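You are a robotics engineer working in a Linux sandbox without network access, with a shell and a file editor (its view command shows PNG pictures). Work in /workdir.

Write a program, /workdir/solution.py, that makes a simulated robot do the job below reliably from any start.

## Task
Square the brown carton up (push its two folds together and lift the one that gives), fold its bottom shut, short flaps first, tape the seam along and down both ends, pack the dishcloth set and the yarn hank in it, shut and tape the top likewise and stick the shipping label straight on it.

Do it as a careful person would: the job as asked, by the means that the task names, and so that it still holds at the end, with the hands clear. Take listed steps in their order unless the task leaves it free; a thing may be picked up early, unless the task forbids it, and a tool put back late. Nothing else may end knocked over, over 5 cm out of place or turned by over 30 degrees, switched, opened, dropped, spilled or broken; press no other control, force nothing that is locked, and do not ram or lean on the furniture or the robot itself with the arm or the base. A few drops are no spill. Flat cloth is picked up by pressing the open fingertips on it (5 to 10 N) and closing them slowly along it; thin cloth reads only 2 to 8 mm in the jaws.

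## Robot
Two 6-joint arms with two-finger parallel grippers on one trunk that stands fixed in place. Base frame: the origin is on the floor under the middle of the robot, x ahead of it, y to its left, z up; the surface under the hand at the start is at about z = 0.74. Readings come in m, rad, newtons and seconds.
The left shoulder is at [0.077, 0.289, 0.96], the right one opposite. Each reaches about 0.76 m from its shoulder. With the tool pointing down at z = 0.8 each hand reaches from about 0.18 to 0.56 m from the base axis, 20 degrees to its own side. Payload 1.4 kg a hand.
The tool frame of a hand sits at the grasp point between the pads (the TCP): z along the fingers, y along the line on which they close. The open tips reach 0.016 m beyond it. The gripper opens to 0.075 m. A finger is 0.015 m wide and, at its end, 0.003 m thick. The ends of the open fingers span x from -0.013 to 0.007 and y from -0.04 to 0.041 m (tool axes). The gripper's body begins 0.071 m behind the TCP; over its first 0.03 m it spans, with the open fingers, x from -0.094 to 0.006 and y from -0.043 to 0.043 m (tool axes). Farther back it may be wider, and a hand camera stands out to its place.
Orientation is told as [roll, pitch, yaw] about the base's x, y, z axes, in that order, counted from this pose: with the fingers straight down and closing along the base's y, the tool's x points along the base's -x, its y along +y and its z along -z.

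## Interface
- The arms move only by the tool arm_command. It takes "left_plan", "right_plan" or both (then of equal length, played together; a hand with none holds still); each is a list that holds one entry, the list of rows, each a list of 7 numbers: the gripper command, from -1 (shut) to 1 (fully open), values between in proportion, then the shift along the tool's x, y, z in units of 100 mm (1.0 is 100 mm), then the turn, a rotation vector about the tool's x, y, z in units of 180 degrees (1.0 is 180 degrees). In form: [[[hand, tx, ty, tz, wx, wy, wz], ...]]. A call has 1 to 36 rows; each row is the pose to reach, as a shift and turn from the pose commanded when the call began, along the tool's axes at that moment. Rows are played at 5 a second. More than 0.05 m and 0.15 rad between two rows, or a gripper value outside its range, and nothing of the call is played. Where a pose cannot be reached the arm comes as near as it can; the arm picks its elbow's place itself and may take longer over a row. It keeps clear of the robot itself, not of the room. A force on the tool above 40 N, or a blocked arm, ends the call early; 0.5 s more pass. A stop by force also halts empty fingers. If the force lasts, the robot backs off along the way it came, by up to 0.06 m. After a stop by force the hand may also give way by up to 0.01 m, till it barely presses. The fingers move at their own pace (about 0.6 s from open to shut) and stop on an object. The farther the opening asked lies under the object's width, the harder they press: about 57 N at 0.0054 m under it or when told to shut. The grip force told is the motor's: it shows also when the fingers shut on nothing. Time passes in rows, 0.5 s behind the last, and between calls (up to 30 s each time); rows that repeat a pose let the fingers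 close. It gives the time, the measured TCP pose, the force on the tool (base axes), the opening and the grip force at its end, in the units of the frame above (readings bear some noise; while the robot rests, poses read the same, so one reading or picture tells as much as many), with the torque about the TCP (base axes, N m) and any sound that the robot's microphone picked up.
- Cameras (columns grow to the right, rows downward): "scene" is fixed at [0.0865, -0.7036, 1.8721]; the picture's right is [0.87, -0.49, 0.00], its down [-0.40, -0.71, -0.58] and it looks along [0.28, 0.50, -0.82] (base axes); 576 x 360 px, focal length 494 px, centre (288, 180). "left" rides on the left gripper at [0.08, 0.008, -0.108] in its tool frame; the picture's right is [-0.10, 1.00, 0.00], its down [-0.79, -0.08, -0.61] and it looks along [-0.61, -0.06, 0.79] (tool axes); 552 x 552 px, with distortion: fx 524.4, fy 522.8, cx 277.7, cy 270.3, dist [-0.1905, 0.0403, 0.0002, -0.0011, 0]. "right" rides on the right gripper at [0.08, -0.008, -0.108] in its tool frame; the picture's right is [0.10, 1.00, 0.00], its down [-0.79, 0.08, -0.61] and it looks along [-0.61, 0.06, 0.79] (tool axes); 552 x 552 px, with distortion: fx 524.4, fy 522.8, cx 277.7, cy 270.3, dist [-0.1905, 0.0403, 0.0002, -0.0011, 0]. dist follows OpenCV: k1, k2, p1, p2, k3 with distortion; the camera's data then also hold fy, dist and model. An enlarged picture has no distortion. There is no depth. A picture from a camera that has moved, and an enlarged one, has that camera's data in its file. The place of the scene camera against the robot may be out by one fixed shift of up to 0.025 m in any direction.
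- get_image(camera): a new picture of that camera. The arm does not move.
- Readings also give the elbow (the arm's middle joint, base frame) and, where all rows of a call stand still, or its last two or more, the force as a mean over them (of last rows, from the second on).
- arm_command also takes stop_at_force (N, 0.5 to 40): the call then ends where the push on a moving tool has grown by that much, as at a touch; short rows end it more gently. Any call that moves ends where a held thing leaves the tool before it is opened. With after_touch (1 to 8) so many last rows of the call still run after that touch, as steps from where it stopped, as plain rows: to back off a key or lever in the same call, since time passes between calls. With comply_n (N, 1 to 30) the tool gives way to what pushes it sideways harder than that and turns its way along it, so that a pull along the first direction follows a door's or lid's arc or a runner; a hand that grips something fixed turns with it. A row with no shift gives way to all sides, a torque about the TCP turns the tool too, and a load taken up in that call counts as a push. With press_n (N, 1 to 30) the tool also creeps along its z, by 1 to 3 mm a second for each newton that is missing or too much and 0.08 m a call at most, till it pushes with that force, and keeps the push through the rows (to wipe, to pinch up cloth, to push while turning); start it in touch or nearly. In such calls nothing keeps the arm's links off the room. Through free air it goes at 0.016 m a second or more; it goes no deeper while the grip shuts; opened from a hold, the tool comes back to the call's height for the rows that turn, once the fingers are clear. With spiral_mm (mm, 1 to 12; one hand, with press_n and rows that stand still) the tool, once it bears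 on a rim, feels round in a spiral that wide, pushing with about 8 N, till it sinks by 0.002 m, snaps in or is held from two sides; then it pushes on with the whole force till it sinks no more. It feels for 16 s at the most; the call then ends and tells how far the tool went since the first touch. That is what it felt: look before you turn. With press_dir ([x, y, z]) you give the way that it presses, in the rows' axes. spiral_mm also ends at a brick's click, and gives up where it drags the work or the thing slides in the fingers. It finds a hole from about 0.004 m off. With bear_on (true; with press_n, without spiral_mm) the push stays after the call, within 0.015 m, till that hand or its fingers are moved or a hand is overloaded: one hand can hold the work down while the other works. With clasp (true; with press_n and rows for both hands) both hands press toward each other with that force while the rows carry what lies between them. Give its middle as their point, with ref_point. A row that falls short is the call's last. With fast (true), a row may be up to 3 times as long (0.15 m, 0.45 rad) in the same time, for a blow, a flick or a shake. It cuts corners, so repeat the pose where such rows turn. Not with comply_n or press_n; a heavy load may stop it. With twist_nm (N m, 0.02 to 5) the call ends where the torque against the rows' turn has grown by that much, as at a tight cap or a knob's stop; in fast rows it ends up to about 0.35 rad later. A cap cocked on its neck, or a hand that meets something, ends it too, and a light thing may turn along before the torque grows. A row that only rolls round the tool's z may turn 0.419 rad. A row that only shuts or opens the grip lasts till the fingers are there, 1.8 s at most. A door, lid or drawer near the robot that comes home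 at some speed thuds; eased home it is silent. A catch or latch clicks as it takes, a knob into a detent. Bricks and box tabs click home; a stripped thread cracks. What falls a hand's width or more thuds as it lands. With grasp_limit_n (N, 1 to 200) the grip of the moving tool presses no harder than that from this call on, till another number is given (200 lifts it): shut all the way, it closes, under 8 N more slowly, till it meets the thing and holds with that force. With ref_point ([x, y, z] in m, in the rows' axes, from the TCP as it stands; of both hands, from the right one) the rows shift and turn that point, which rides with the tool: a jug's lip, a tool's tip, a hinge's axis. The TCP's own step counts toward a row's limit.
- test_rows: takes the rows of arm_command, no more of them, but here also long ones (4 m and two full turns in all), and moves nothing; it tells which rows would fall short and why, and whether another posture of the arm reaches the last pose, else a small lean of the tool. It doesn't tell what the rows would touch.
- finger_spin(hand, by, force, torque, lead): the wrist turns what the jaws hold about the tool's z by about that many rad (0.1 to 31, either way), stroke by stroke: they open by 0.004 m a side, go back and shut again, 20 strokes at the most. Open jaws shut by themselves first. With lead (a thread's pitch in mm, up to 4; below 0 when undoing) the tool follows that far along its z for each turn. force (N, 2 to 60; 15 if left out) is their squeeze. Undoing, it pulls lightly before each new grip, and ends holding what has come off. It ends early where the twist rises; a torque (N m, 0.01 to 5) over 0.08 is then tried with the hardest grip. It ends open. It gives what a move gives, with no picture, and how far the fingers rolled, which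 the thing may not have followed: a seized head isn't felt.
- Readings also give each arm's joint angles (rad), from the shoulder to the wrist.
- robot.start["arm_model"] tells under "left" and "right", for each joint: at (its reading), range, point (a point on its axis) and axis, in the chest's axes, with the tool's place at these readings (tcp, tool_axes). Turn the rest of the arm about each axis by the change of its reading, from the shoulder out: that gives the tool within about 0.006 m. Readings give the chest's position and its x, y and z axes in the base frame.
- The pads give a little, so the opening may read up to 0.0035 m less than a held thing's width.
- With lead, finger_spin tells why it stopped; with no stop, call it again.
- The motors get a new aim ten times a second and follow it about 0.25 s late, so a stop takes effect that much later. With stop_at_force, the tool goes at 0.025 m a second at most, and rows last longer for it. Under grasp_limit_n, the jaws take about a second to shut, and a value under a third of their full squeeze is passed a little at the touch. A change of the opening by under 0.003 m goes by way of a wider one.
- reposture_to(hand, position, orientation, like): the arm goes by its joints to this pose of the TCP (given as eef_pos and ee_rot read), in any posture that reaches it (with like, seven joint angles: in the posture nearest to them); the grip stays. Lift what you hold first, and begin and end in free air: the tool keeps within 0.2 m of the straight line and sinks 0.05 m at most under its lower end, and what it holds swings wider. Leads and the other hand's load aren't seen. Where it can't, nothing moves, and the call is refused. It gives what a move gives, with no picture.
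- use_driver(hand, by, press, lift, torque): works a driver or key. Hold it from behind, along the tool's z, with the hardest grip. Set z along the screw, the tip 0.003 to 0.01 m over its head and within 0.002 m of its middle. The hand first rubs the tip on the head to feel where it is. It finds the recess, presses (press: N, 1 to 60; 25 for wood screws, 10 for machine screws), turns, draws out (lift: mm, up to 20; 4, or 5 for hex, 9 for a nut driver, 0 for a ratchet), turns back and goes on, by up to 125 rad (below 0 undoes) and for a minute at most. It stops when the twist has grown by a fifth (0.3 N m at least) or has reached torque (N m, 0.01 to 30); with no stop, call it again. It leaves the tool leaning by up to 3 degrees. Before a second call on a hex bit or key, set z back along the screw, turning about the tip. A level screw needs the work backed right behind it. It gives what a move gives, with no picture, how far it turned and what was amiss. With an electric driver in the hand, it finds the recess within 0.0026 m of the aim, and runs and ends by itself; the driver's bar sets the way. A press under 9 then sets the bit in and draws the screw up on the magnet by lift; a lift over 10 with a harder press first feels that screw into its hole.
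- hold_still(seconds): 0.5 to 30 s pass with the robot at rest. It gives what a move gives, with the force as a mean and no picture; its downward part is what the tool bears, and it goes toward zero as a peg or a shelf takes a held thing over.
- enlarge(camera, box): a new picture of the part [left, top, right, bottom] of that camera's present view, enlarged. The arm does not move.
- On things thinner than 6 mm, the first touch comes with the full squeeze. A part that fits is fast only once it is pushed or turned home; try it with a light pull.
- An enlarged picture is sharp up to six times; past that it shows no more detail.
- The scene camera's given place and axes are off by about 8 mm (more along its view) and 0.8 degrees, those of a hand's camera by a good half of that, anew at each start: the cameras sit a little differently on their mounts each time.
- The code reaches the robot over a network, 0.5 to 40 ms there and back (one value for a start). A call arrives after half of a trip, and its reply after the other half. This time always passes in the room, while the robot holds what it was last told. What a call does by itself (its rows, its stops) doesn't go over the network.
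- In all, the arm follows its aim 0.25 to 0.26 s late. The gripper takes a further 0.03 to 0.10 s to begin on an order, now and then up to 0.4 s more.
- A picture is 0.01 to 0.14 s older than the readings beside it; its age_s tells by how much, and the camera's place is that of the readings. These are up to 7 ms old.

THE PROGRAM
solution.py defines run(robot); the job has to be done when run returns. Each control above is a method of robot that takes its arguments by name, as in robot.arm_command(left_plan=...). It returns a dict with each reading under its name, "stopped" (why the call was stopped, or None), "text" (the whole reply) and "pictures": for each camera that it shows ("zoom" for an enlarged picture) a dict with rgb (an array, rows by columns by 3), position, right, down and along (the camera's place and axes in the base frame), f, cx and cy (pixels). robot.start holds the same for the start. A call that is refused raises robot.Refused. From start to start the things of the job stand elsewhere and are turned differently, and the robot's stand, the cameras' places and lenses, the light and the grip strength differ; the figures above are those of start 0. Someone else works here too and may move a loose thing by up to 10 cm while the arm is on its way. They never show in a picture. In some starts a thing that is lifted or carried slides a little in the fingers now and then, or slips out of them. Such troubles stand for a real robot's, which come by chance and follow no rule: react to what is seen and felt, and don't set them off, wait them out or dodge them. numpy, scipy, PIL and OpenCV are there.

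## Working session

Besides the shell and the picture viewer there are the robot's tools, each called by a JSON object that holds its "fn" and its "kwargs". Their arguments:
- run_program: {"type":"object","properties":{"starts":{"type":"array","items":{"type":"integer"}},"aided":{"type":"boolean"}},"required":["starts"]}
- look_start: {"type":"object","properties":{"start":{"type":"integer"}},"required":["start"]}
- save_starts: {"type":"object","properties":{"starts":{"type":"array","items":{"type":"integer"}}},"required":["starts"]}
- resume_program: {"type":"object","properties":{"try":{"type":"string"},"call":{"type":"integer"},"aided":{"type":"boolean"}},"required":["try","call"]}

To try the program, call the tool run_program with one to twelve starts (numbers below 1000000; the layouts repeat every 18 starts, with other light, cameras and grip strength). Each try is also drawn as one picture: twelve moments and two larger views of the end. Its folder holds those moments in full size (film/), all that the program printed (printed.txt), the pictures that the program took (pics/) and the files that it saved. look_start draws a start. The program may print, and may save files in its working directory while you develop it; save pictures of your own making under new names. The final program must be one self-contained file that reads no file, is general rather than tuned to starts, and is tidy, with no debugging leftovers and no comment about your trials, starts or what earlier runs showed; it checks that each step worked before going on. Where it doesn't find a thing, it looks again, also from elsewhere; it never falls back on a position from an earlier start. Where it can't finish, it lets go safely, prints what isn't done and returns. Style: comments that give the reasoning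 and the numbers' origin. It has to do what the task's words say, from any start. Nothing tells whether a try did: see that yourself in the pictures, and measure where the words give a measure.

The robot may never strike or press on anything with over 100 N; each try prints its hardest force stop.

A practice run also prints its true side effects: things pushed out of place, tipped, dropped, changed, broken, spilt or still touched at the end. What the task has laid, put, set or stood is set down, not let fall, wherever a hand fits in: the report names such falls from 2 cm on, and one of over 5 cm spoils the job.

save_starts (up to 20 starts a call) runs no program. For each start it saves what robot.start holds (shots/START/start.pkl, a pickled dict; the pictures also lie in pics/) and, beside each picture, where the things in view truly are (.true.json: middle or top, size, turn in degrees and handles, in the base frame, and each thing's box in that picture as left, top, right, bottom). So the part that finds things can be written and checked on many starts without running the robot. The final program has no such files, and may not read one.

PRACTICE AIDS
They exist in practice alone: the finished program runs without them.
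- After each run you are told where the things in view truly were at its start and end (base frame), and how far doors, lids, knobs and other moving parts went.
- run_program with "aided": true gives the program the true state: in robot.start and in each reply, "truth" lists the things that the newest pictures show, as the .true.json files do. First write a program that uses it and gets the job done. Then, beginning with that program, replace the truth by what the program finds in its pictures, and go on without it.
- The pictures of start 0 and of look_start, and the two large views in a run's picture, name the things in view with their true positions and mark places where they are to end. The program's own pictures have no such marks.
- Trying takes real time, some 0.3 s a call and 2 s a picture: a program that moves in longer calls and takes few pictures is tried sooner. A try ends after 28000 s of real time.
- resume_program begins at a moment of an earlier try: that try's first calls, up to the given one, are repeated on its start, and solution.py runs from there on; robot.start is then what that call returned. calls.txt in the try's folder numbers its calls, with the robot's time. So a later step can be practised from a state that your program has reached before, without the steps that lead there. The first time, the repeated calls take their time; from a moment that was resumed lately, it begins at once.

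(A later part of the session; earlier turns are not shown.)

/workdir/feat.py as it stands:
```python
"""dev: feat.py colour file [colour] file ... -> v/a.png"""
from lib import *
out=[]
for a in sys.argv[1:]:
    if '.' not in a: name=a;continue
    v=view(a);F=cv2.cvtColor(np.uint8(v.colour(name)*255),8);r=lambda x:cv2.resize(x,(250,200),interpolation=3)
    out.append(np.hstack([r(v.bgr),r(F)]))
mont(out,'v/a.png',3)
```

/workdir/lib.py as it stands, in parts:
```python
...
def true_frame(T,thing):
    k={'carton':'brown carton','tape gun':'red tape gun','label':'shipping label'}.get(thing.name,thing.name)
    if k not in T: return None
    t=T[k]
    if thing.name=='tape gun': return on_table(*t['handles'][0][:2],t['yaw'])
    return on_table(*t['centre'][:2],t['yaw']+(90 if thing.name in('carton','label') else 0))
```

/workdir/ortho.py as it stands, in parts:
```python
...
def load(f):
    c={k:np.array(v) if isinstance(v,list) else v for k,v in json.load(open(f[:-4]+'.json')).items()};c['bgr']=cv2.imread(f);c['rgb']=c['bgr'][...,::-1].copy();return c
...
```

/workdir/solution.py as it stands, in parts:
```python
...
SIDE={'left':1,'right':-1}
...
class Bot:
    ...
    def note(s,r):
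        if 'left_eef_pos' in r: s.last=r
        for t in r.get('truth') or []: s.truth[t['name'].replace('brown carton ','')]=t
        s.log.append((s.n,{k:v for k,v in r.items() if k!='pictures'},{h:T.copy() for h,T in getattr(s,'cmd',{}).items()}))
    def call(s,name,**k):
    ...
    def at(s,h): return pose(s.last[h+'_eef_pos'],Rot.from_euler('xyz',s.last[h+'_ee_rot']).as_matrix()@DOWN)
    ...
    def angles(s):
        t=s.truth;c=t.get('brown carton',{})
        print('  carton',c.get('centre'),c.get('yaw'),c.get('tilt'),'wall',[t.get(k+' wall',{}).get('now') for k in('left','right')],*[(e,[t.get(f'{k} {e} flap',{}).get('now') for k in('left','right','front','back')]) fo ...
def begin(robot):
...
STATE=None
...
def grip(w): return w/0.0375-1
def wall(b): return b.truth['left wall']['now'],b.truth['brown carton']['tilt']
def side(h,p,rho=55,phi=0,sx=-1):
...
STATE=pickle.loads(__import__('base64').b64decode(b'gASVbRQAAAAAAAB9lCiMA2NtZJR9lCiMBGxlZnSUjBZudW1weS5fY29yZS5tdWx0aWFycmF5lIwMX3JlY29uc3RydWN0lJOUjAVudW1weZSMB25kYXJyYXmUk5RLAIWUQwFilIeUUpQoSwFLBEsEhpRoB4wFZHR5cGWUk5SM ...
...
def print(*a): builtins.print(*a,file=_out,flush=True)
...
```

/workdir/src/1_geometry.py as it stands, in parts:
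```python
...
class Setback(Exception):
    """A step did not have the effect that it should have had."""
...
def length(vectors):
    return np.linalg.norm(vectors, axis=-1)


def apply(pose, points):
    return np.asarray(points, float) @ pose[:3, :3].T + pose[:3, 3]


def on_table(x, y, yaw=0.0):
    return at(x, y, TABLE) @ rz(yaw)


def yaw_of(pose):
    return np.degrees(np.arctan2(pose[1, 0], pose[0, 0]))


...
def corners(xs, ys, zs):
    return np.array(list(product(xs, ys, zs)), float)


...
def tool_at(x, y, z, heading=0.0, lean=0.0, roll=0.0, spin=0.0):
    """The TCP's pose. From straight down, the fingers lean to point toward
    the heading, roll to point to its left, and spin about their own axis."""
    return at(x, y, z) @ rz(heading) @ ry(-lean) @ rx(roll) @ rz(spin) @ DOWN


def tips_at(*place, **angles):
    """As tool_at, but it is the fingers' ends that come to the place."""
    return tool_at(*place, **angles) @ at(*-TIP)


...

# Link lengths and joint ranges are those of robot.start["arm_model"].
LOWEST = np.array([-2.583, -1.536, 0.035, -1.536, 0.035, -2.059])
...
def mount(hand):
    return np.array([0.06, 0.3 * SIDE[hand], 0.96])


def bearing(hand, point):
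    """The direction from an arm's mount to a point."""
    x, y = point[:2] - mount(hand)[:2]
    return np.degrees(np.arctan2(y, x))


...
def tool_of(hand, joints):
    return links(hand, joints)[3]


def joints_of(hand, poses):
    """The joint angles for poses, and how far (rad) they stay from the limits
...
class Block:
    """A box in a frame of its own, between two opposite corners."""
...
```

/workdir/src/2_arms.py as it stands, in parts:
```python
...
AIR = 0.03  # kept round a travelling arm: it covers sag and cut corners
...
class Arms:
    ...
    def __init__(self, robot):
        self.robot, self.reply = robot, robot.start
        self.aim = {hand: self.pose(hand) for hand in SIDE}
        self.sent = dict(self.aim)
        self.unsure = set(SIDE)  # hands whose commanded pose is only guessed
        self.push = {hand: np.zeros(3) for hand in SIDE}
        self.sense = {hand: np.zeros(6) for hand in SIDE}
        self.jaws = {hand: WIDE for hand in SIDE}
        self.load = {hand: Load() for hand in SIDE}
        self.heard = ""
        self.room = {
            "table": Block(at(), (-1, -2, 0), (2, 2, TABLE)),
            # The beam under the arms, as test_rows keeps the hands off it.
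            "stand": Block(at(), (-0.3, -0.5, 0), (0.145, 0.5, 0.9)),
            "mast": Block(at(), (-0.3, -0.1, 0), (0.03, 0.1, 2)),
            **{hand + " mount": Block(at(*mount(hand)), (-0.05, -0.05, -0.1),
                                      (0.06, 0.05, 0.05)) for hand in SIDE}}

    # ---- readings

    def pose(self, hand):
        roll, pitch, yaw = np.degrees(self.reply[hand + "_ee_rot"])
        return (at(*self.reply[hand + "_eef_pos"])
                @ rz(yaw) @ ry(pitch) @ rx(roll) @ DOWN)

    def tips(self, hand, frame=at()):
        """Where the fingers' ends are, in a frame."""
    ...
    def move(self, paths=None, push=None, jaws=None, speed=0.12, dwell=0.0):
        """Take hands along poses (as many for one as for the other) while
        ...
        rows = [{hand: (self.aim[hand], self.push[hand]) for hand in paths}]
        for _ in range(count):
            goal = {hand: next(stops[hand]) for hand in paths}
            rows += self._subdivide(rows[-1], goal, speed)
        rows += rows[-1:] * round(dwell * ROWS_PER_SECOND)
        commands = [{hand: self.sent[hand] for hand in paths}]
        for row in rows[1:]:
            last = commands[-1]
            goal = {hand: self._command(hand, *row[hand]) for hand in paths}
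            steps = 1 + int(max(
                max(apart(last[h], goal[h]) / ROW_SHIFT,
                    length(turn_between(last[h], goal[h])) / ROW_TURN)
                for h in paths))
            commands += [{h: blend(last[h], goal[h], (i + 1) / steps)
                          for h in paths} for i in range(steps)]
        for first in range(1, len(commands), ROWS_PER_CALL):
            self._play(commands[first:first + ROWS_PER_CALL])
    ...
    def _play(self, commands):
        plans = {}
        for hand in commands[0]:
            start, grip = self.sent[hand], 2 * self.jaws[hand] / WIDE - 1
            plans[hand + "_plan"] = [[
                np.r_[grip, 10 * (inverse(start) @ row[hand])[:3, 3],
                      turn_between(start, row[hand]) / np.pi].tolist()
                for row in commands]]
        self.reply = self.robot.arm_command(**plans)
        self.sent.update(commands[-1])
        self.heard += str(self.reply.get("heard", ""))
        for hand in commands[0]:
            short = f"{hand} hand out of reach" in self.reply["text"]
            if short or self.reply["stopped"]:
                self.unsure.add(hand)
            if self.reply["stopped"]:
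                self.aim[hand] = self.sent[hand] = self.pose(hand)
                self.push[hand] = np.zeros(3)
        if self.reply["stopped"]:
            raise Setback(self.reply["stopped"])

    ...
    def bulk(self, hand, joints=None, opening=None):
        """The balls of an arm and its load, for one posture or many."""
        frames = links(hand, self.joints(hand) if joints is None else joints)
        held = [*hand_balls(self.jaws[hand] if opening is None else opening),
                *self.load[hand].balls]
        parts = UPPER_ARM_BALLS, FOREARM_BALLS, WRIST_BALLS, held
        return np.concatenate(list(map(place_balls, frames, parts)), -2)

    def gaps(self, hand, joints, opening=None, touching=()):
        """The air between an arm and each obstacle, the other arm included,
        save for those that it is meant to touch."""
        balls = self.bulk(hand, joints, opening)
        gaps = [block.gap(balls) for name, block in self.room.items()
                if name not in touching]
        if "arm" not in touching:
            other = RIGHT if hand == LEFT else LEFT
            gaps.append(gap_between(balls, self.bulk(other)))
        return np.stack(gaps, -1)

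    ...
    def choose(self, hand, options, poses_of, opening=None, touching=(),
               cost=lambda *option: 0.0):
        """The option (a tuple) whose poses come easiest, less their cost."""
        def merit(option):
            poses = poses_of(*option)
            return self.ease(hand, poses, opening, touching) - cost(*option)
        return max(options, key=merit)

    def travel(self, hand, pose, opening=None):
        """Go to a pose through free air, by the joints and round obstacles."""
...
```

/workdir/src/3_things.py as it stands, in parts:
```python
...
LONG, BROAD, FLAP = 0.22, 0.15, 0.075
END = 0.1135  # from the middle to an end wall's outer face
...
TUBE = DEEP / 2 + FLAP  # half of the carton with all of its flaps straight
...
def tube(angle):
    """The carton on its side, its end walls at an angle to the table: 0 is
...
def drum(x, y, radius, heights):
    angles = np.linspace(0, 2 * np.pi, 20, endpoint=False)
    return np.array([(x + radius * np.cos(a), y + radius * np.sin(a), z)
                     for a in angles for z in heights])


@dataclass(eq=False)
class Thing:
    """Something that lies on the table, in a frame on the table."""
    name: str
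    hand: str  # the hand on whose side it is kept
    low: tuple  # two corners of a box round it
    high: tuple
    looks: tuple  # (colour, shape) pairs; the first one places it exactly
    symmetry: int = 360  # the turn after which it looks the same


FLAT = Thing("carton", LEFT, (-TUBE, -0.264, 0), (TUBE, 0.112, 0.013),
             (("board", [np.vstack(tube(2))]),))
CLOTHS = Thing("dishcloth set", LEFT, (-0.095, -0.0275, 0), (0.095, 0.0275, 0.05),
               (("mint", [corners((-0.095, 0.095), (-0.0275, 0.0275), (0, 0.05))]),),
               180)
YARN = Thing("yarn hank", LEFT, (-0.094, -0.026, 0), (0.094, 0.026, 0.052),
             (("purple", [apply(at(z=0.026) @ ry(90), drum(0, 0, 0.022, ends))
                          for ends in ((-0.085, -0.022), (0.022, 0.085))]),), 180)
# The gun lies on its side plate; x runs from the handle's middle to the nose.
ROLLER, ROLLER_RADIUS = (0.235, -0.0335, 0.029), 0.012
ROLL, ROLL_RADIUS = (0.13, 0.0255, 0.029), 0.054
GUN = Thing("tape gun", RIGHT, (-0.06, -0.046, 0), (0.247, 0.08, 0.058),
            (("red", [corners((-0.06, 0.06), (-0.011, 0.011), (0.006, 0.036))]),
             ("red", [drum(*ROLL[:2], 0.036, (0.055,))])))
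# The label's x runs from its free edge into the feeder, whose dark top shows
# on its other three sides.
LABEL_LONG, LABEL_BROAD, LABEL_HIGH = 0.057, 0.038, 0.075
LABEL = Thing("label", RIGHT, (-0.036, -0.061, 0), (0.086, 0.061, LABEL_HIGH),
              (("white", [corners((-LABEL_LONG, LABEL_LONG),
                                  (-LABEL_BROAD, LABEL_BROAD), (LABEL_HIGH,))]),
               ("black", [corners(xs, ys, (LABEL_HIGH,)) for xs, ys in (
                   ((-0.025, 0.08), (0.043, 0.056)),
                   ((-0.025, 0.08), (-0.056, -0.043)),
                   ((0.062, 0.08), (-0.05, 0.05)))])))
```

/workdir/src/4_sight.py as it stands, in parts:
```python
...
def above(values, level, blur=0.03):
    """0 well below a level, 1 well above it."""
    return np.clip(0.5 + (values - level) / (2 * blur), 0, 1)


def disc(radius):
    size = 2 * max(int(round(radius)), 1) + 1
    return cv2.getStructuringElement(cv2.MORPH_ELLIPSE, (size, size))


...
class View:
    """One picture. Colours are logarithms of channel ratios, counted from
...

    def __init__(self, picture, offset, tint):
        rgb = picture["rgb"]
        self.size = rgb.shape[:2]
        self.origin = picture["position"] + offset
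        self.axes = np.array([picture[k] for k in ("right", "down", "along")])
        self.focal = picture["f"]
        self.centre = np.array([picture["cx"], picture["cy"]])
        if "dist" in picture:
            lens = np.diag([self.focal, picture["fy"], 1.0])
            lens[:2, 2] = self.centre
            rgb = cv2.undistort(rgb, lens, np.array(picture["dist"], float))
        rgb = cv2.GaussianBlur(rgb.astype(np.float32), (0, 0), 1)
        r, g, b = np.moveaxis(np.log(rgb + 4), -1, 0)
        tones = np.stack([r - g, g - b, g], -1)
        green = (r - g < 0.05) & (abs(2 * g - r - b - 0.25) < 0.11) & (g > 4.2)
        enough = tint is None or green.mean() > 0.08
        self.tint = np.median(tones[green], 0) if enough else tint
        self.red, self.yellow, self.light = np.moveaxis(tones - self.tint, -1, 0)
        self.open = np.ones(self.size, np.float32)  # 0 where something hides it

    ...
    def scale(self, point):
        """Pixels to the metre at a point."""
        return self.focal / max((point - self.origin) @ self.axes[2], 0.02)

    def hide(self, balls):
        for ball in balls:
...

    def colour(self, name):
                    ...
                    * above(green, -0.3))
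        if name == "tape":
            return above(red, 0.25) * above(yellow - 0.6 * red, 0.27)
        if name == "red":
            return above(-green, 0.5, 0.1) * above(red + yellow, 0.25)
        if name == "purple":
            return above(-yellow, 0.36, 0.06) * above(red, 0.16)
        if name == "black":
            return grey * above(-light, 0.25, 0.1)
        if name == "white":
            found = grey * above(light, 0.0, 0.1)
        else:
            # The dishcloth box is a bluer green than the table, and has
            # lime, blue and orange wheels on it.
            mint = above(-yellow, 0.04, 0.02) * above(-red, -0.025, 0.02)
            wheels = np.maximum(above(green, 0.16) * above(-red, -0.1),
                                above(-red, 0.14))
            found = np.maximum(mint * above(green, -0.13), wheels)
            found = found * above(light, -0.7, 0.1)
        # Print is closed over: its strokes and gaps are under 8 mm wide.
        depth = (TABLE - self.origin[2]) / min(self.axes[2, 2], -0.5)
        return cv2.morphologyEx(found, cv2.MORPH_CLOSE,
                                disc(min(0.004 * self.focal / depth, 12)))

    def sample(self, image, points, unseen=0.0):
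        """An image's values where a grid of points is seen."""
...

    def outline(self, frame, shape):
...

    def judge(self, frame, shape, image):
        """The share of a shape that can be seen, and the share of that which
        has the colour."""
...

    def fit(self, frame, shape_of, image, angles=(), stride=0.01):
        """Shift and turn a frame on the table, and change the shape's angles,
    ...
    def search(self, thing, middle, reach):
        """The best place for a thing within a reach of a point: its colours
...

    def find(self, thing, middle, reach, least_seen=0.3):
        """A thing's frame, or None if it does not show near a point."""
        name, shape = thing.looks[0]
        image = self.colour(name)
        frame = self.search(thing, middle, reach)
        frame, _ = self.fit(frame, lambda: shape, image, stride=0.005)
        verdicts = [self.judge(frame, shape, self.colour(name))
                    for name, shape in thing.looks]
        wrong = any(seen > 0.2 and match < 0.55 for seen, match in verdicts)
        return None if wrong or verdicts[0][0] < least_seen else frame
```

View /workdir/v/a.png

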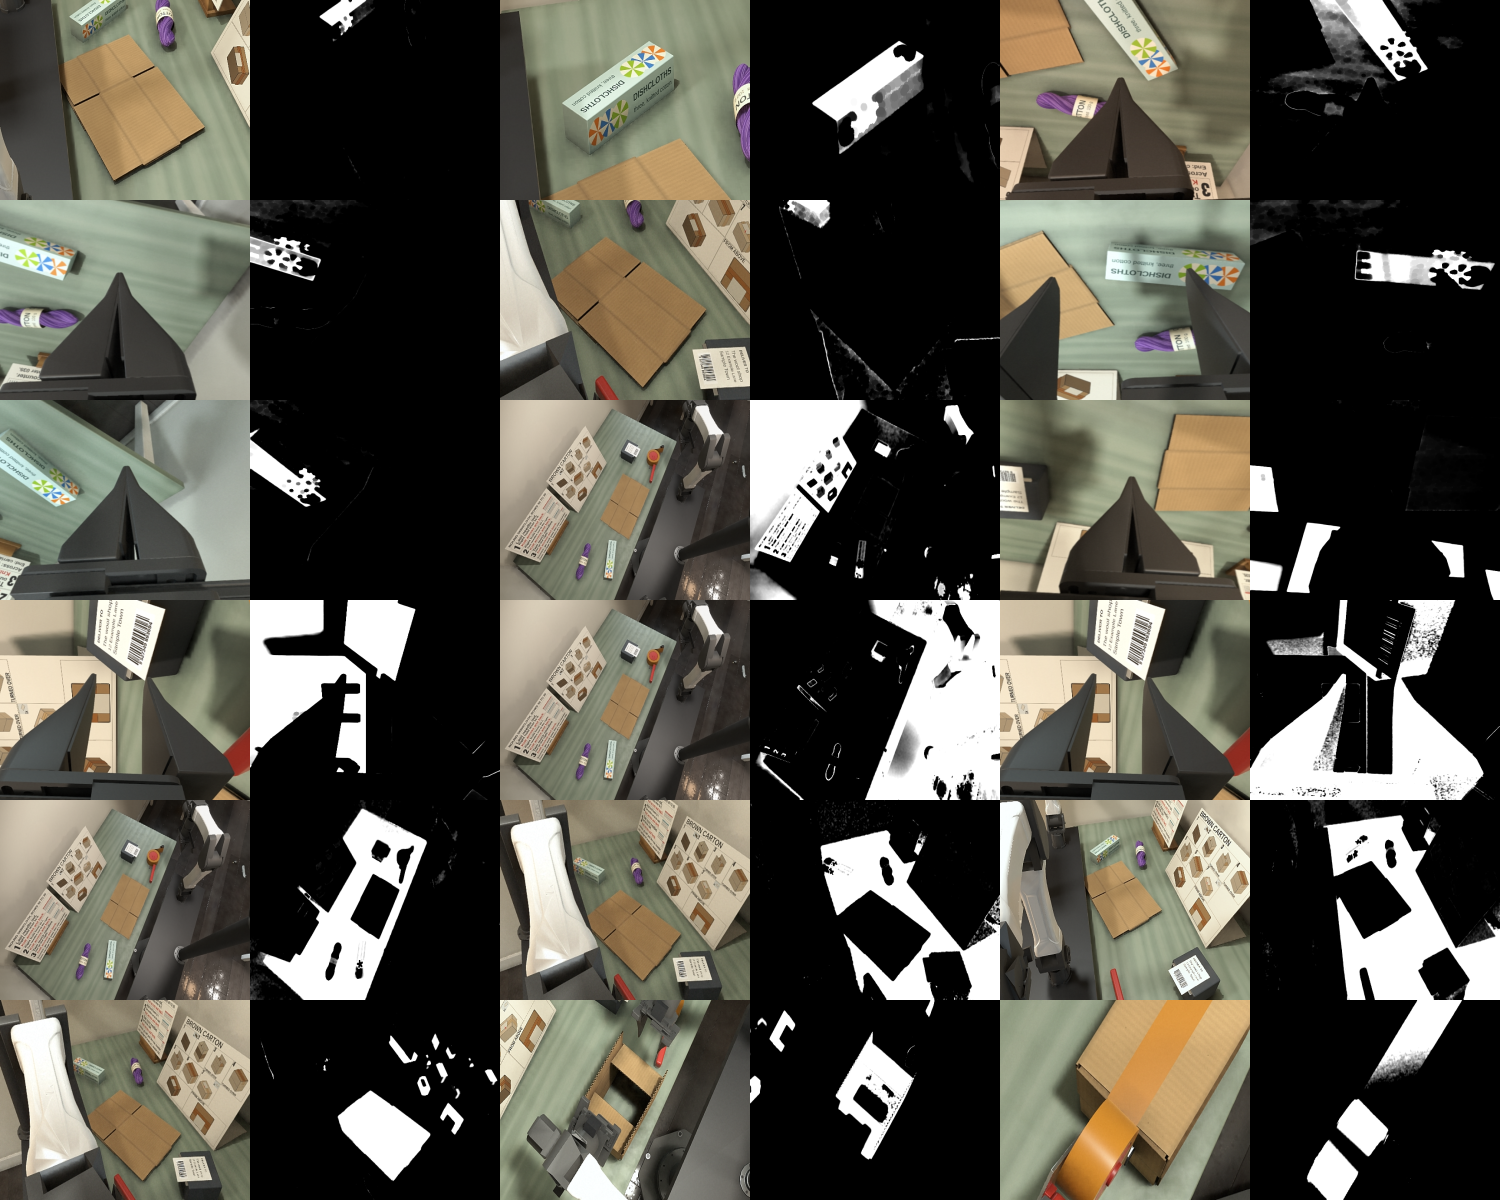

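```bash
cd /workdir && python3 - <<'E'
import re
p='src/3_things.py';s=open(p).read()
a=s.index('@dataclass(eq=False)')
s=s[:a]+'''@dataclass
class Thing:
    """Something that lies on the table, in a frame on the table."""
    hand: str  # the hand on whose side it is kept
    blocks: tuple  # boxes round it, each as two corners
    looks: tuple  # (colour, shape) pairs; the first one places it exactly
    symmetry: int = 360  # the turn after which it looks the same


FLAT, CLOTHS, YARN = "carton", "dishcloth set", "yarn hank"
GUN, LABEL = "tape gun", "label"
# The gun lies on its side plate; its x runs from the handle's middle to the nose.
ROLLER, ROLLER_RADIUS = (0.235, -0.0335, 0.029), 0.012
ROLL, ROLL_RADIUS = (0.13, 0.0255, 0.029), 0.054
# The label's half sizes and height. Its x runs from its free edge into the
# feeder, whose dark top shows on its other three sides.
LABEL_LONG, LABEL_BROAD, LABEL_HIGH = 0.057, 0.038, 0.075
FOLD = -LONG / 2 - BROAD - 0.004  # the flat carton's right fold

THINGS = {
    FLAT: Thing(
        LEFT, [((-TUBE, FOLD, 0), (TUBE, END, 0.013))],
        [("board", [np.vstack(tube(2))])]),
    CLOTHS: Thing(
        LEFT, [((-0.095, -0.0275, 0), (0.095, 0.0275, 0.05))],
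        [("mint", [corners((-0.095, 0.095), (-0.0275, 0.0275), (0.05,))])], 180),
    YARN: Thing(
        LEFT, [((-0.094, -0.026, 0), (0.094, 0.026, 0.052))],
        [("purple", [apply(at(z=0.026) @ ry(90), drum(0, 0, 0.022, ends))
                     for ends in ((-0.085, -0.022), (0.022, 0.085))])], 180),
    GUN: Thing(
        RIGHT, [((-0.06, -0.012, 0), (0.06, 0.012, 0.045)),
                ((0.06, -0.046, 0), (0.247, 0.08, 0.058))],
        [("red", [corners((-0.06, 0.06), (-0.011, 0.011), (0.015, 0.043))]),
         ("red", [drum(*ROLL[:2], 0.036, (0.055,))])]),
    LABEL: Thing(
        RIGHT, [((-0.036, -0.061, 0), (0.086, 0.061, LABEL_HIGH)),
                ((-LABEL_LONG, -LABEL_BROAD, 0.07), (0, LABEL_BROAD, LABEL_HIGH))],
        [("white", [corners((-LABEL_LONG, LABEL_LONG),
                            (-LABEL_BROAD, LABEL_BROAD), (LABEL_HIGH,))]),
         ("black", [corners(xs, ys, (LABEL_HIGH,)) for xs, ys in (
             ((-0.025, 0.08), (0.043, 0.056)), ((-0.025, 0.08), (-0.056, -0.043)),
             ((0.062, 0.08), (-0.05, 0.05)))])]),
}


'''
open(p,'w').write(s)
p='src/4_sight.py';s=open(p).read()
s=s.replace('return grey * above(-light, 0.25, 0.1)','return grey * above(-light, 0.05, 0.1)')
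a=s.index('    def find(self')
s=s[:a]+'''    def snap(self, frame, face):
        """Bring a level rectangle onto the edges of a face that is lighter
        than all round it: first its long edges, then its short ones."""
        (x, y, z), run = face.max(0), np.linspace(-1, 1, 24)

        def contrast(moved, edge, outward):
            edges = np.array([edge - outward, edge + outward])
            points = apply(moved, np.hstack([edges, edges * (-1, -1, 1)]))
            inner, outer = self.sample(self.light, points)
            return np.clip(inner - outer, -0.1, 0.2)[outer > -1.2].sum()

        side = np.column_stack([x * run, y + 0 * run, z + 0 * run])
        end = np.column_stack([x + 0 * run, y * run, z + 0 * run])
        shifts = np.arange(-0.03, 0.03, 0.001)
        frame = max((frame @ at(y=shift) @ rz(turn)
                     for shift, turn in product(shifts, range(-10, 11))),
                    key=lambda moved: contrast(moved, side, (0, 0.002, 0)))
        return max((frame @ at(shift) for shift in sorted(shifts, key=abs)),
                   key=lambda moved: contrast(moved, end, (0.004, 0, 0)))

    def find(self, name, middle, reach):
        """A thing's frame, or None if it does not show near a point."""
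        thing = THINGS[name]
        colour, shape = thing.looks[0]
        frame = self.search(thing, middle, reach)
        frame, _ = self.fit(frame, lambda: shape, self.colour(colour), stride=0.005)
        if name == CLOTHS:
            frame = self.snap(frame, shape[0])
            # Cool light on the table can pass for mint, but has no wheels.
            if self.judge(frame, shape, self.colour("wheels"))[1] < 0.02:
                return None
        if name == FLAT:
            frame = self._by_slots(frame)
        verdicts = [self.judge(frame, shape, self.colour(colour))
                    for colour, shape in thing.looks]
        wrong = any(seen > 0.2 and match < 0.5 for seen, match in verdicts)
        return None if wrong or verdicts[0][0] < 0.3 else frame

    def _by_slots(self, frame):
        """The flat carton's outline fits both ways round. The dark slots
        between its flaps tell which: they are nearer to the left fold."""
        def darkest(frame):
            xs = np.r_[-0.115:-0.06:12j, 0.06:0.115:12j]
            ys = LONG / 2 - BROAD + np.linspace(-0.015, 0.015, 21)
            points = apply(frame, corners(xs, ys, (0.012,))).reshape(24, 21, 3)
            light = self.sample(self.light, points)
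            return np.mean(light.min(1) - np.median(light, 1))
        return min(frame, frame @ at(y=-BROAD) @ rz(180), key=darkest)


'''
s=s.replace('''        if name == "white":
            found''','''        if name == "wheels":  # the lime and blue ones on the dishcloth box
            return np.maximum(above(green, 0.16) * above(-red, -0.1),
                              above(-red, 0.14)) * above(light, -0.7, 0.1)
        if name == "white":
            found''')
a=s.index("            # The dishcloth box is a bluer");b=s.index("        # Print is closed over")
s=s[:a]+'''            # The dishcloth box is a bluer green than the table.
            mint = (above(-yellow, 0.04, 0.02) * above(-red, -0.04, 0.02)
                    * above(green, -0.14) * above(light, -0.5, 0.1))
            found = np.maximum(mint, self.colour("wheels"))
'''+s[b:]
s=s.replace("under 8 mm wide","under 12 mm wide").replace("min(0.004 * self.focal / depth, 12)","min(0.006 * self.focal / depth, 14)")
open(p,'w').write(s)
p='src/2_arms.py';s=open(p).read()
a=s.index('        self.room = {');b=s.index('    # ---- readings')
s=s[:a]+'''        # The obstacles by name. The robot's own are the beam under the arms
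        # (as far out as test_rows keeps the hands), its mast and the mounts.
        self.room = {
            "table": [Block(at(), (-1, -2, 0), (2, 2, TABLE))],
            "robot": [Block(at(), (-0.3, -0.5, 0), (0.145, 0.5, 0.9)),
                      Block(at(), (-0.3, -0.1, 0), (0.03, 0.1, 2))]
            + [Block(at(*mount(hand)), (-0.05, -0.05, -0.1), (0.05, 0.05, 0.0))
               for hand in SIDE]}

'''+s[b:]
s=s.replace('''        gaps = [block.gap(balls) for name, block in self.room.items()
                if name not in touching]''','''        gaps = [block.gap(balls) for name, blocks in self.room.items()
                if name not in touching for block in blocks]''')
open(p,'w').write(s)
E
cat > src/5_bench.py <<'E'
# ------------------------------------------------------ what is on the table

class Bench:
    """Finds the things, and keeps the arms' list of obstacles up to date."""

    def __init__(self, robot, arms):
        self.robot, self.arms = robot, arms
        # What each camera's given place is out by (a hand's: in tool axes).
        self.offset = {camera: np.zeros(3) for camera in ("scene", *SIDE)}
        self.scene = View(robot.start["pictures"]["scene"], 0, None)
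        self.tint = dict.fromkeys(self.offset, self.scene.tint)
        self.place = {}
        self.bare = self.near_edge = None
        self._wall_in(-0.6, 0.56)

    def _wall_in(self, right, left):
        """Beyond the table that has been seen there may be a wall."""
        self.arms.room["walls"] = [Block(at(), (-1, left, 0), (2, 2, 2)),
                                   Block(at(), (-1, -2, 0), (2, right, 2))]

    def note(self, name, frame):
        self.place[name] = frame
        self.arms.room[name] = [Block(frame, *box) for box in THINGS[name].blocks]

    # ---- pictures

    def _view(self, camera, picture):
        offset = self.offset[camera]
        if camera in SIDE:
            offset = self.arms.pose(camera)[:3, :3] @ offset
        view = View(picture, offset, self.tint[camera])
        self.tint[camera] = view.tint
        return view

    def look(self, camera):
        picture = self.robot.get_image(camera=camera)["pictures"][camera]
        return self._view(camera, picture)

    def zoom(self, point, span, past=SIDE):
        """The scene camera's picture of a span round a point, with the arms
        that it looks past marked as hiding what is behind them."""
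        rows, columns = self.scene.size
        full = np.array([columns, rows]) / 2
        half = full * min(span * self.scene.scale(point) / rows, 1)
        middle = np.clip(self.scene.pixels(point), half, 2 * full - half)
        box = np.r_[middle - half, middle + half].astype(int).tolist()
        picture = self.robot.enlarge(camera="scene", box=box)["pictures"]["zoom"]
        view = self._view("scene", picture)
        for hand in past:
            view.hide(self.arms.bulk(hand))
        return view

    def hidden(self, balls, points):
        """The share of some points that balls hide from the scene camera."""
        rays = points - self.scene.origin
        rays /= length(rays)[:, None]
        centres = balls[:, :3] - self.scene.origin
        beside = length(centres)[:, None] ** 2 - (centres @ rays.T) ** 2
        return (beside < (balls[:, 3:] + 0.015) ** 2).any(0).mean()

    def stand_back(self, points, hands=SIDE):
        """Draw in those arms that hide any of these points."""
        arms = self.arms
        for hand in hands:
            now = arms.joints(hand)

            def cost(joints):
                tight = arms.gaps(hand, joints).min() < AIR / 2
                return (self.hidden(arms.bulk(hand, joints), points) + tight
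                        + 0.005 * length(joints - now))

            drawn_in = [np.array([swing, *bent, np.pi / 2, now[5]])
                        for swing in np.arange(-1.2, 0.7, 0.3)
                        for bent in ((0.0, 1.5, 1.3), (-0.45, 1.8, 1.4))]
            best = min([now] + drawn_in, key=cost)
            if best is not now:
                arms.travel(hand, tool_of(hand, best))

    def peer(self, hand, point):
        """A hand's picture of a point, as nearly from above as it can get."""
        def pose(lean, spin, distance):
            tool = tool_at(*point, heading=bearing(hand, point), lean=lean,
                           spin=spin)
            # The camera is at (0.08, 0, -0.108) and looks along (-0.61, 0, 0.79).
            return tool @ at(0.61 * distance - 0.08, 0, 0.108 - 0.79 * distance)
        options = product((0, 15, 30, 45), (0, 45, -45), (0.3, 0.35, 0.4))
        best = self.arms.choose(hand, options, pose, WIDE,
                                cost=lambda lean, spin, far: abs(spin) / 400 - far)
        self.arms.travel(hand, pose(*best), WIDE)
        return self.look(hand)

    # ---- finding

    def locate(self, name, hands=SIDE):
        """Find a thing anywhere on the table: with the scene camera if it
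        shows there, else with the camera of the hand on its side."""
        side = SIDE[THINGS[name].hand]
        middle = np.array([0.45, 0.0 if name == FLAT else 0.3 * side, TABLE])
        self.stand_back(middle + corners(np.r_[-0.3:0.3:7j], np.r_[-0.3:0.3:7j], (0,)),
                        hands)
        frame = self.zoom(middle, 0.8).find(name, middle, 0.4)
        if frame is not None and name != FLAT:
            frame = self.zoom(frame[:3, 3], 0.35).find(name, frame[:3, 3], 0.1)
        spots = list(middle + corners((-0.1, 0.1), side * np.r_[0, 0.15, -0.2], (0,)))
        while frame is None and spots:
            spot = spots.pop(0)
            frame = self.peer(THINGS[name].hand, spot).find(name, spot, 0.2)
        if frame is None:
            raise Setback(f"the {name} was not found")
        self.note(name, frame)

    def survey(self):
        self.locate(FLAT)
        self._align_cameras()
        self.stand_back(corners(np.r_[0.15:0.75:7j], np.r_[-0.5:0.6:12j], (TABLE,)))
        self.scene = self.look("scene")
        for name in THINGS:
            self.locate(name)
        self._map_table()

    def _align_cameras(self):
        """The cameras' given places are out by up to a few centimetres. Each
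        hand shows its shut fingertips against the flat carton, and the cameras
        are shifted till they see them where the arm reads them."""
        arms, misses = self.arms, []
        middle = apply(self.place[FLAT], (0, -BROAD / 2, 0.045))
        ray = self.scene.ray(self.scene.pixels(middle))
        board = self.zoom(middle, 0.25, past=()).colour("board") > 0.5
        for hand in SIDE:
            def pose(turn, lean, spin):
                return tips_at(*middle, heading=bearing(hand, middle) + turn,
                               lean=lean, spin=spin)

            def bluntness(*option):
                """Near 0 if, to the camera, the whole arm is a spike."""
                joints = joints_of(hand, pose(*option))[0]
                spokes = np.cross(middle - arms.bulk(hand, joints, 0)[:, :3], ray)
                spokes = spokes[length(spokes) > 0.005]
                spokes /= length(spokes)[:, None]
                return 1 - (spokes @ spokes.T).min()

            parked = arms.aim[hand]
            options = product((-45, 0, 45), (5, 20, 35), (-90, -45, 0, 45, 90))
            arms.travel(hand, pose(*arms.choose(hand, options, pose, 0, cost=bluntness)), 0)
            arms.move({hand: arms.aim[hand]}, dwell=0.4)
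            tool = arms.pose(hand)
            misses += self._miss(self.zoom(middle, 0.25, past=()), tool, board, 0.07)
            for miss in self._miss(self.look(hand), tool, True, 0.016):
                self.offset[hand] = miss @ tool[:3, :3]
            arms.travel(hand, parked)
        if not misses:
            raise Setback("the scene camera did not see the fingertips")
        self.offset["scene"] += np.mean(misses, 0)

    @staticmethod
    def _miss(view, tool, backdrop, reach):
        """How far the ray to the fingertips' picture passes them by (a list
        that is empty if they do not show)."""
        apex = apply(tool, (0.001, 0, TIP[2]))
        expected = view.pixels(apex)
        edges = expected - view.pixels(apply(tool, [(0.003, 0, 0), (-0.013, 0, 0)]))
        forward = (edges / length(edges)[:, None]).sum(0)
        covered = np.uint8(backdrop & (view.colour("board") < 0.5))
        covered = cv2.morphologyEx(covered, cv2.MORPH_OPEN, disc(1))
        count, labels, stats, _ = cv2.connectedComponentsWithStats(covered)
        if count < 2:
            return []
        pixels = np.argwhere(labels == 1 + stats[1:, -1].argmax())[:, ::-1]
        reach *= view.scale(apex)
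        pixels = pixels[length(pixels - expected) < reach]
        if len(pixels) < 30:
            return []
        ahead = pixels @ forward / length(forward)
        seen = pixels[ahead > ahead.max() - 0.0015 * view.scale(apex)].mean(0)
        if length(seen - expected) > 0.9 * reach:
            return []
        ray, to_apex = view.ray(seen), apex - view.origin
        return [to_apex - (to_apex @ ray) * ray]

    def _map_table(self):
        """Find the bare table, its edges, and the leaflet that leans back
        from behind the carton."""
        view, table = self.scene, self.scene.colour("table")
        for name, frame in self.place.items():
            boxes = [corners(*zip(np.subtract(low, 0.012), np.add(high, 0.012)))
                     for low, high in THINGS[name].blocks]
            table = np.maximum(table, view.outline(frame, boxes))
        xs, ys = np.arange(0.1, 1.0, 0.01), np.arange(-0.9, 0.9, 0.01)
        grid = corners(xs, ys, (TABLE,)).reshape(len(xs), len(ys), 3)
        bare = np.uint8(view.sample(table, grid) > 0.5)
        for way in (cv2.MORPH_CLOSE, cv2.MORPH_OPEN):
            bare = cv2.morphologyEx(bare, way, disc(2))
        self.bare = grid[bare > 0]
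        self.near_edge = np.percentile(xs[bare.argmax(0)][bare.any(0)], 30)
        self._wall_in(min(self.bare[:, 1].min(), self.place[GUN][1, 3] - 0.35),
                      max(self.bare[:, 1].max(), 0.56))
        x, y, _ = apply(self.place[FLAT], (0, -BROAD / 2, 0))
        behind = abs(ys - y) < 0.13
        foot = xs[((bare == 0) & (xs > x)[:, None]).argmax(0)][behind]
        slope = np.clip(np.median(foot[10:] - foot[:-10]) / 0.1, -0.4, 0.4)
        x = np.median(foot - slope * (ys[behind] - y))
        leaflet = on_table(x, y, -np.degrees(np.arctan(slope))) @ ry(20)
        self.arms.room["leaflet"] = [Block(leaflet, (0, -0.26, 0), (0.2, 0.26, 0.31))]


E
cat > dev.py <<'E'


# ======================= dev harness (not part of the solution) ==============
import pickle, builtins, traceback, time, base64, zlib, io
np.set_printoptions(precision=3, suppress=True, linewidth=200)
_out = open('out.txt', 'w')
class Spy:
    def __init__(s, robot, n):
        s.r, s.n, s.start, s.Refused, s.truth, s.log, s.t = robot, n, robot.start, robot.Refused, {}, [], 0
        s.note('start', robot.start)
    def note(s, name, r):
        for t in r.get('truth') or []: s.truth[t['name'].replace('brown carton ', '')] = dict(t, n=s.n)
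        s.t = r.get('t', s.t)
        s.log.append((s.n, name, where(), {k: v for k, v in r.items() if k not in ('pictures', 'arm_model')}))
        for k, v in r.items():
            if 'out of reach' in k or (k in ('stopped', 'heard') and v): dbg('!!', where(), k[:22], str(v)[:130])
    def __getattr__(s, name):
        def call(**k):
            s.n += 1
            try: r = getattr(s.r, name)(**k)
            except s.Refused as e: dbg('REFUSED', name, where(), e); raise
            s.note(name, r); return r
        return call
def where():
    return '>'.join(f'{f.name}:{f.lineno}' for f in traceback.extract_stack() if f.filename == traceback.extract_stack()[-1].filename and f.lineno < DEV0 and f.name not in ('_play', 'move', '_command'))[-70:]
SPY = None
def dbg(*a): builtins.print(f'[{SPY.n if SPY else 0}]', *[round(x, 4) if isinstance(x, (float, np.floating)) else x for x in a], file=_out, flush=True)
def xy(f): return None if f is None else (round(float(f[0, 3]), 3), round(float(f[1, 3]), 3), round(float(yaw_of(f)), 1))
def true(name='carton'):
    T = SPY.truth
    if name == 'carton':
        c = T.get('brown carton', {}); now = lambda k: round(T[k]['now']) if T.get(k, {}).get('n') == SPY.n else '-'
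        m = [T[k]['centre'] for k in ('left wall', 'right wall') if T.get(k, {}).get('n') == SPY.n]
        mid = None if len(m) < 2 else (*np.mean(m, 0).round(3).tolist(), round(float(np.degrees(np.arctan2(m[1][0] - m[0][0], m[0][1] - m[1][1]))), 1))
        return f"T mid {mid} fw {c.get('centre')} {c.get('yaw')} t{c.get('tilt')} wall {now('left wall')}/{now('right wall')} " + ' '.join(e[0] + str([now(f'{k} {e} flap') for k in ('left', 'right', 'front', 'back')]).replace("'", '') for e in ('bottom', 'top'))
    t = T.get({'tape gun': 'red tape gun', 'label': 'shipping label'}.get(name, name))
    return t and ('T', t['handles'][0] if 'handles' in t else t['centre'], t['yaw'], t['tilt'], '' if t['n'] == SPY.n else 'old')
def snap(tag, view, *overlays):
    im = view.rgb[..., ::-1].copy()
    for frame, shape in overlays:
        for p in shape: cv2.polylines(im, [cv2.convexHull(np.int32(np.clip(view.pixels(apply(frame, p)), -9999, 9999)))], True, (0, 255, 255), 1)
    cv2.imwrite(f'dbg_{SPY.n:03d}_{tag}.jpg', im)
def _patch(cls, name):
    def deco(f):
        old = getattr(cls, name); setattr(cls, name, lambda s, *a, **k: f(old, s, *a, **k))
    return deco
@_patch(View, '__init__')
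def _(old, s, p, *a):
    old(s, p, *a); s.rgb = p['rgb']
    if 'dist' in p:
        K = np.diag([p['f'], p['fy'], 1.]); K[:2, 2] = s.centre; s.rgb = cv2.undistort(s.rgb, K, np.array(p['dist'], float))
@_patch(View, 'find')
def _(old, s, name, *a):
    f = old(s, name, *a); dbg('find', name, 'hand' if s.size[0] > 400 else 'scene', xy(f), str(true(name))[:75])
    snap('find_' + name[:4], s, *([(f, l[1]) for l in THINGS[name].looks] if f is not None else [])); return f
_warned = set()
@_patch(Arms, '_command')
def _(old, s, hand, pose, push):
    q, m = joints_of(hand, pose)
    if m < -.002 and (SPY.n, hand) not in _warned: _warned.add((SPY.n, hand)); dbg('WARN reach', where(), hand, q.round(2), m)
    return old(s, hand, pose, push)
@_patch(Arms, '_route')
def _(old, s, hand, goal, opening):
    t = time.process_time(); r = old(s, hand, goal, opening); g = s.gaps(hand, r, opening)
    names = [n for n, b in s.room.items() for _ in b] + ['arm']; ends = s.gaps(hand, np.array([s.joints(hand), goal]), opening).min(0)
    bad = np.minimum(ends, .02) - g.min(0)
    if bad.max() > .006 or g.min() < 0: i = g.min(0).argmin(); dbg('WARN route', where(), hand, names[i], g.min(), 'ends', ends[i], len(r), time.process_time() - t)
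    return r
@_patch(Arms, 'choose')
def _(old, s, hand, options, poses_of, opening=None, touching=(), **k):
    t = time.process_time(); o = old(s, hand, options, poses_of, opening, touching, **k); q, m = joints_of(hand, poses_of(*o)); g = s.gaps(hand, q, opening, touching)
    names = [n for n, b in s.room.items() if n not in touching for _ in b] + ['arm']
    dbg('WARN' if min(m.min() / .3, g.min() / AIR) < .15 else '', 'choose', where().split('>')[-1], hand[0], np.array(o).round(3).tolist(), 'spare %.2f gap %.3f' % (m.min(), g.min()), names[g.reshape(-1, g.shape[-1]).min(0).argmin()], '%.1fs' % (time.process_time() - t)); return o
class _P(pickle.Pickler):
    def persistent_id(s, o): return 'robot' if o is SPY else o.__name__ if isinstance(o, type) and globals().get(o.__name__) is o else None
class _U(pickle.Unpickler):
    def persistent_load(s, k): return SPY if k == 'robot' else globals()[k]
def run(robot):
    global SPY
    if STATE:
        n, first, blob = pickle.loads(zlib.decompress(base64.b64decode(STATE))); SPY = Spy(robot, n)
        job = _U(io.BytesIO(blob)).load(); job.arms.reply = robot.start
    else: SPY = Spy(robot, 0); first = 0; job = Job(SPY)
    try:
        for i, (what, step) in enumerate(job.steps()):
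            if i < first or i > LAST: continue
            if i > first:
                SPY.hold_still(seconds=.5); f = io.BytesIO(); sc = job.bench.scene; keep = sc.__dict__; rp = job.arms.reply
                sc.__dict__ = {k: v for k, v in keep.items() if np.size(v) < 99}; job.arms.reply = None; _P(f).dump(job); sc.__dict__ = keep; job.arms.reply = rp
                open(f'ck{i}', 'wb').write(base64.b64encode(zlib.compress(pickle.dumps((SPY.n, i, f.getvalue())))))
            dbg('== STEP', i, what, 't', SPY.t, 'cpu %.0f' % time.process_time())
            step()
        dbg('== DONE t', SPY.t, true())
    except Exception as e: dbg('== FAILED', repr(e), true(), '' if isinstance(e, Setback) else traceback.format_exc()[-900:])
    finally: pickle.dump(SPY.log, open('log.pkl', 'wb'))
E
cat > build.py <<'E'
"""build.py final | build.py [last step] [checkpoint file]; lines ending in '# dev' are dropped from the final build"""
import sys,glob
src=''.join(open(f).read() for f in sorted(glob.glob('src/[0-9]_*.py')))
if sys.argv[1:]==['final']:
    src=''.join(l for l in src.splitlines(True) if not l.rstrip().endswith('# dev')).rstrip()+'\n'
else:
    last=int(sys.argv[1]) if len(sys.argv)>1 else 99
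    src+=f"DEV0={src.count(chr(10))+1};LAST={last};STATE={open(sys.argv[2]).read() if len(sys.argv)>2 else None!r}\n"+open('dev.py').read()
compile(src,'solution.py','exec');open('solution.py','w').write(src)
E
python3 -m pyflakes --version 2>&1 | head -1
```

```text
python3.13: No module named pyflakes
```

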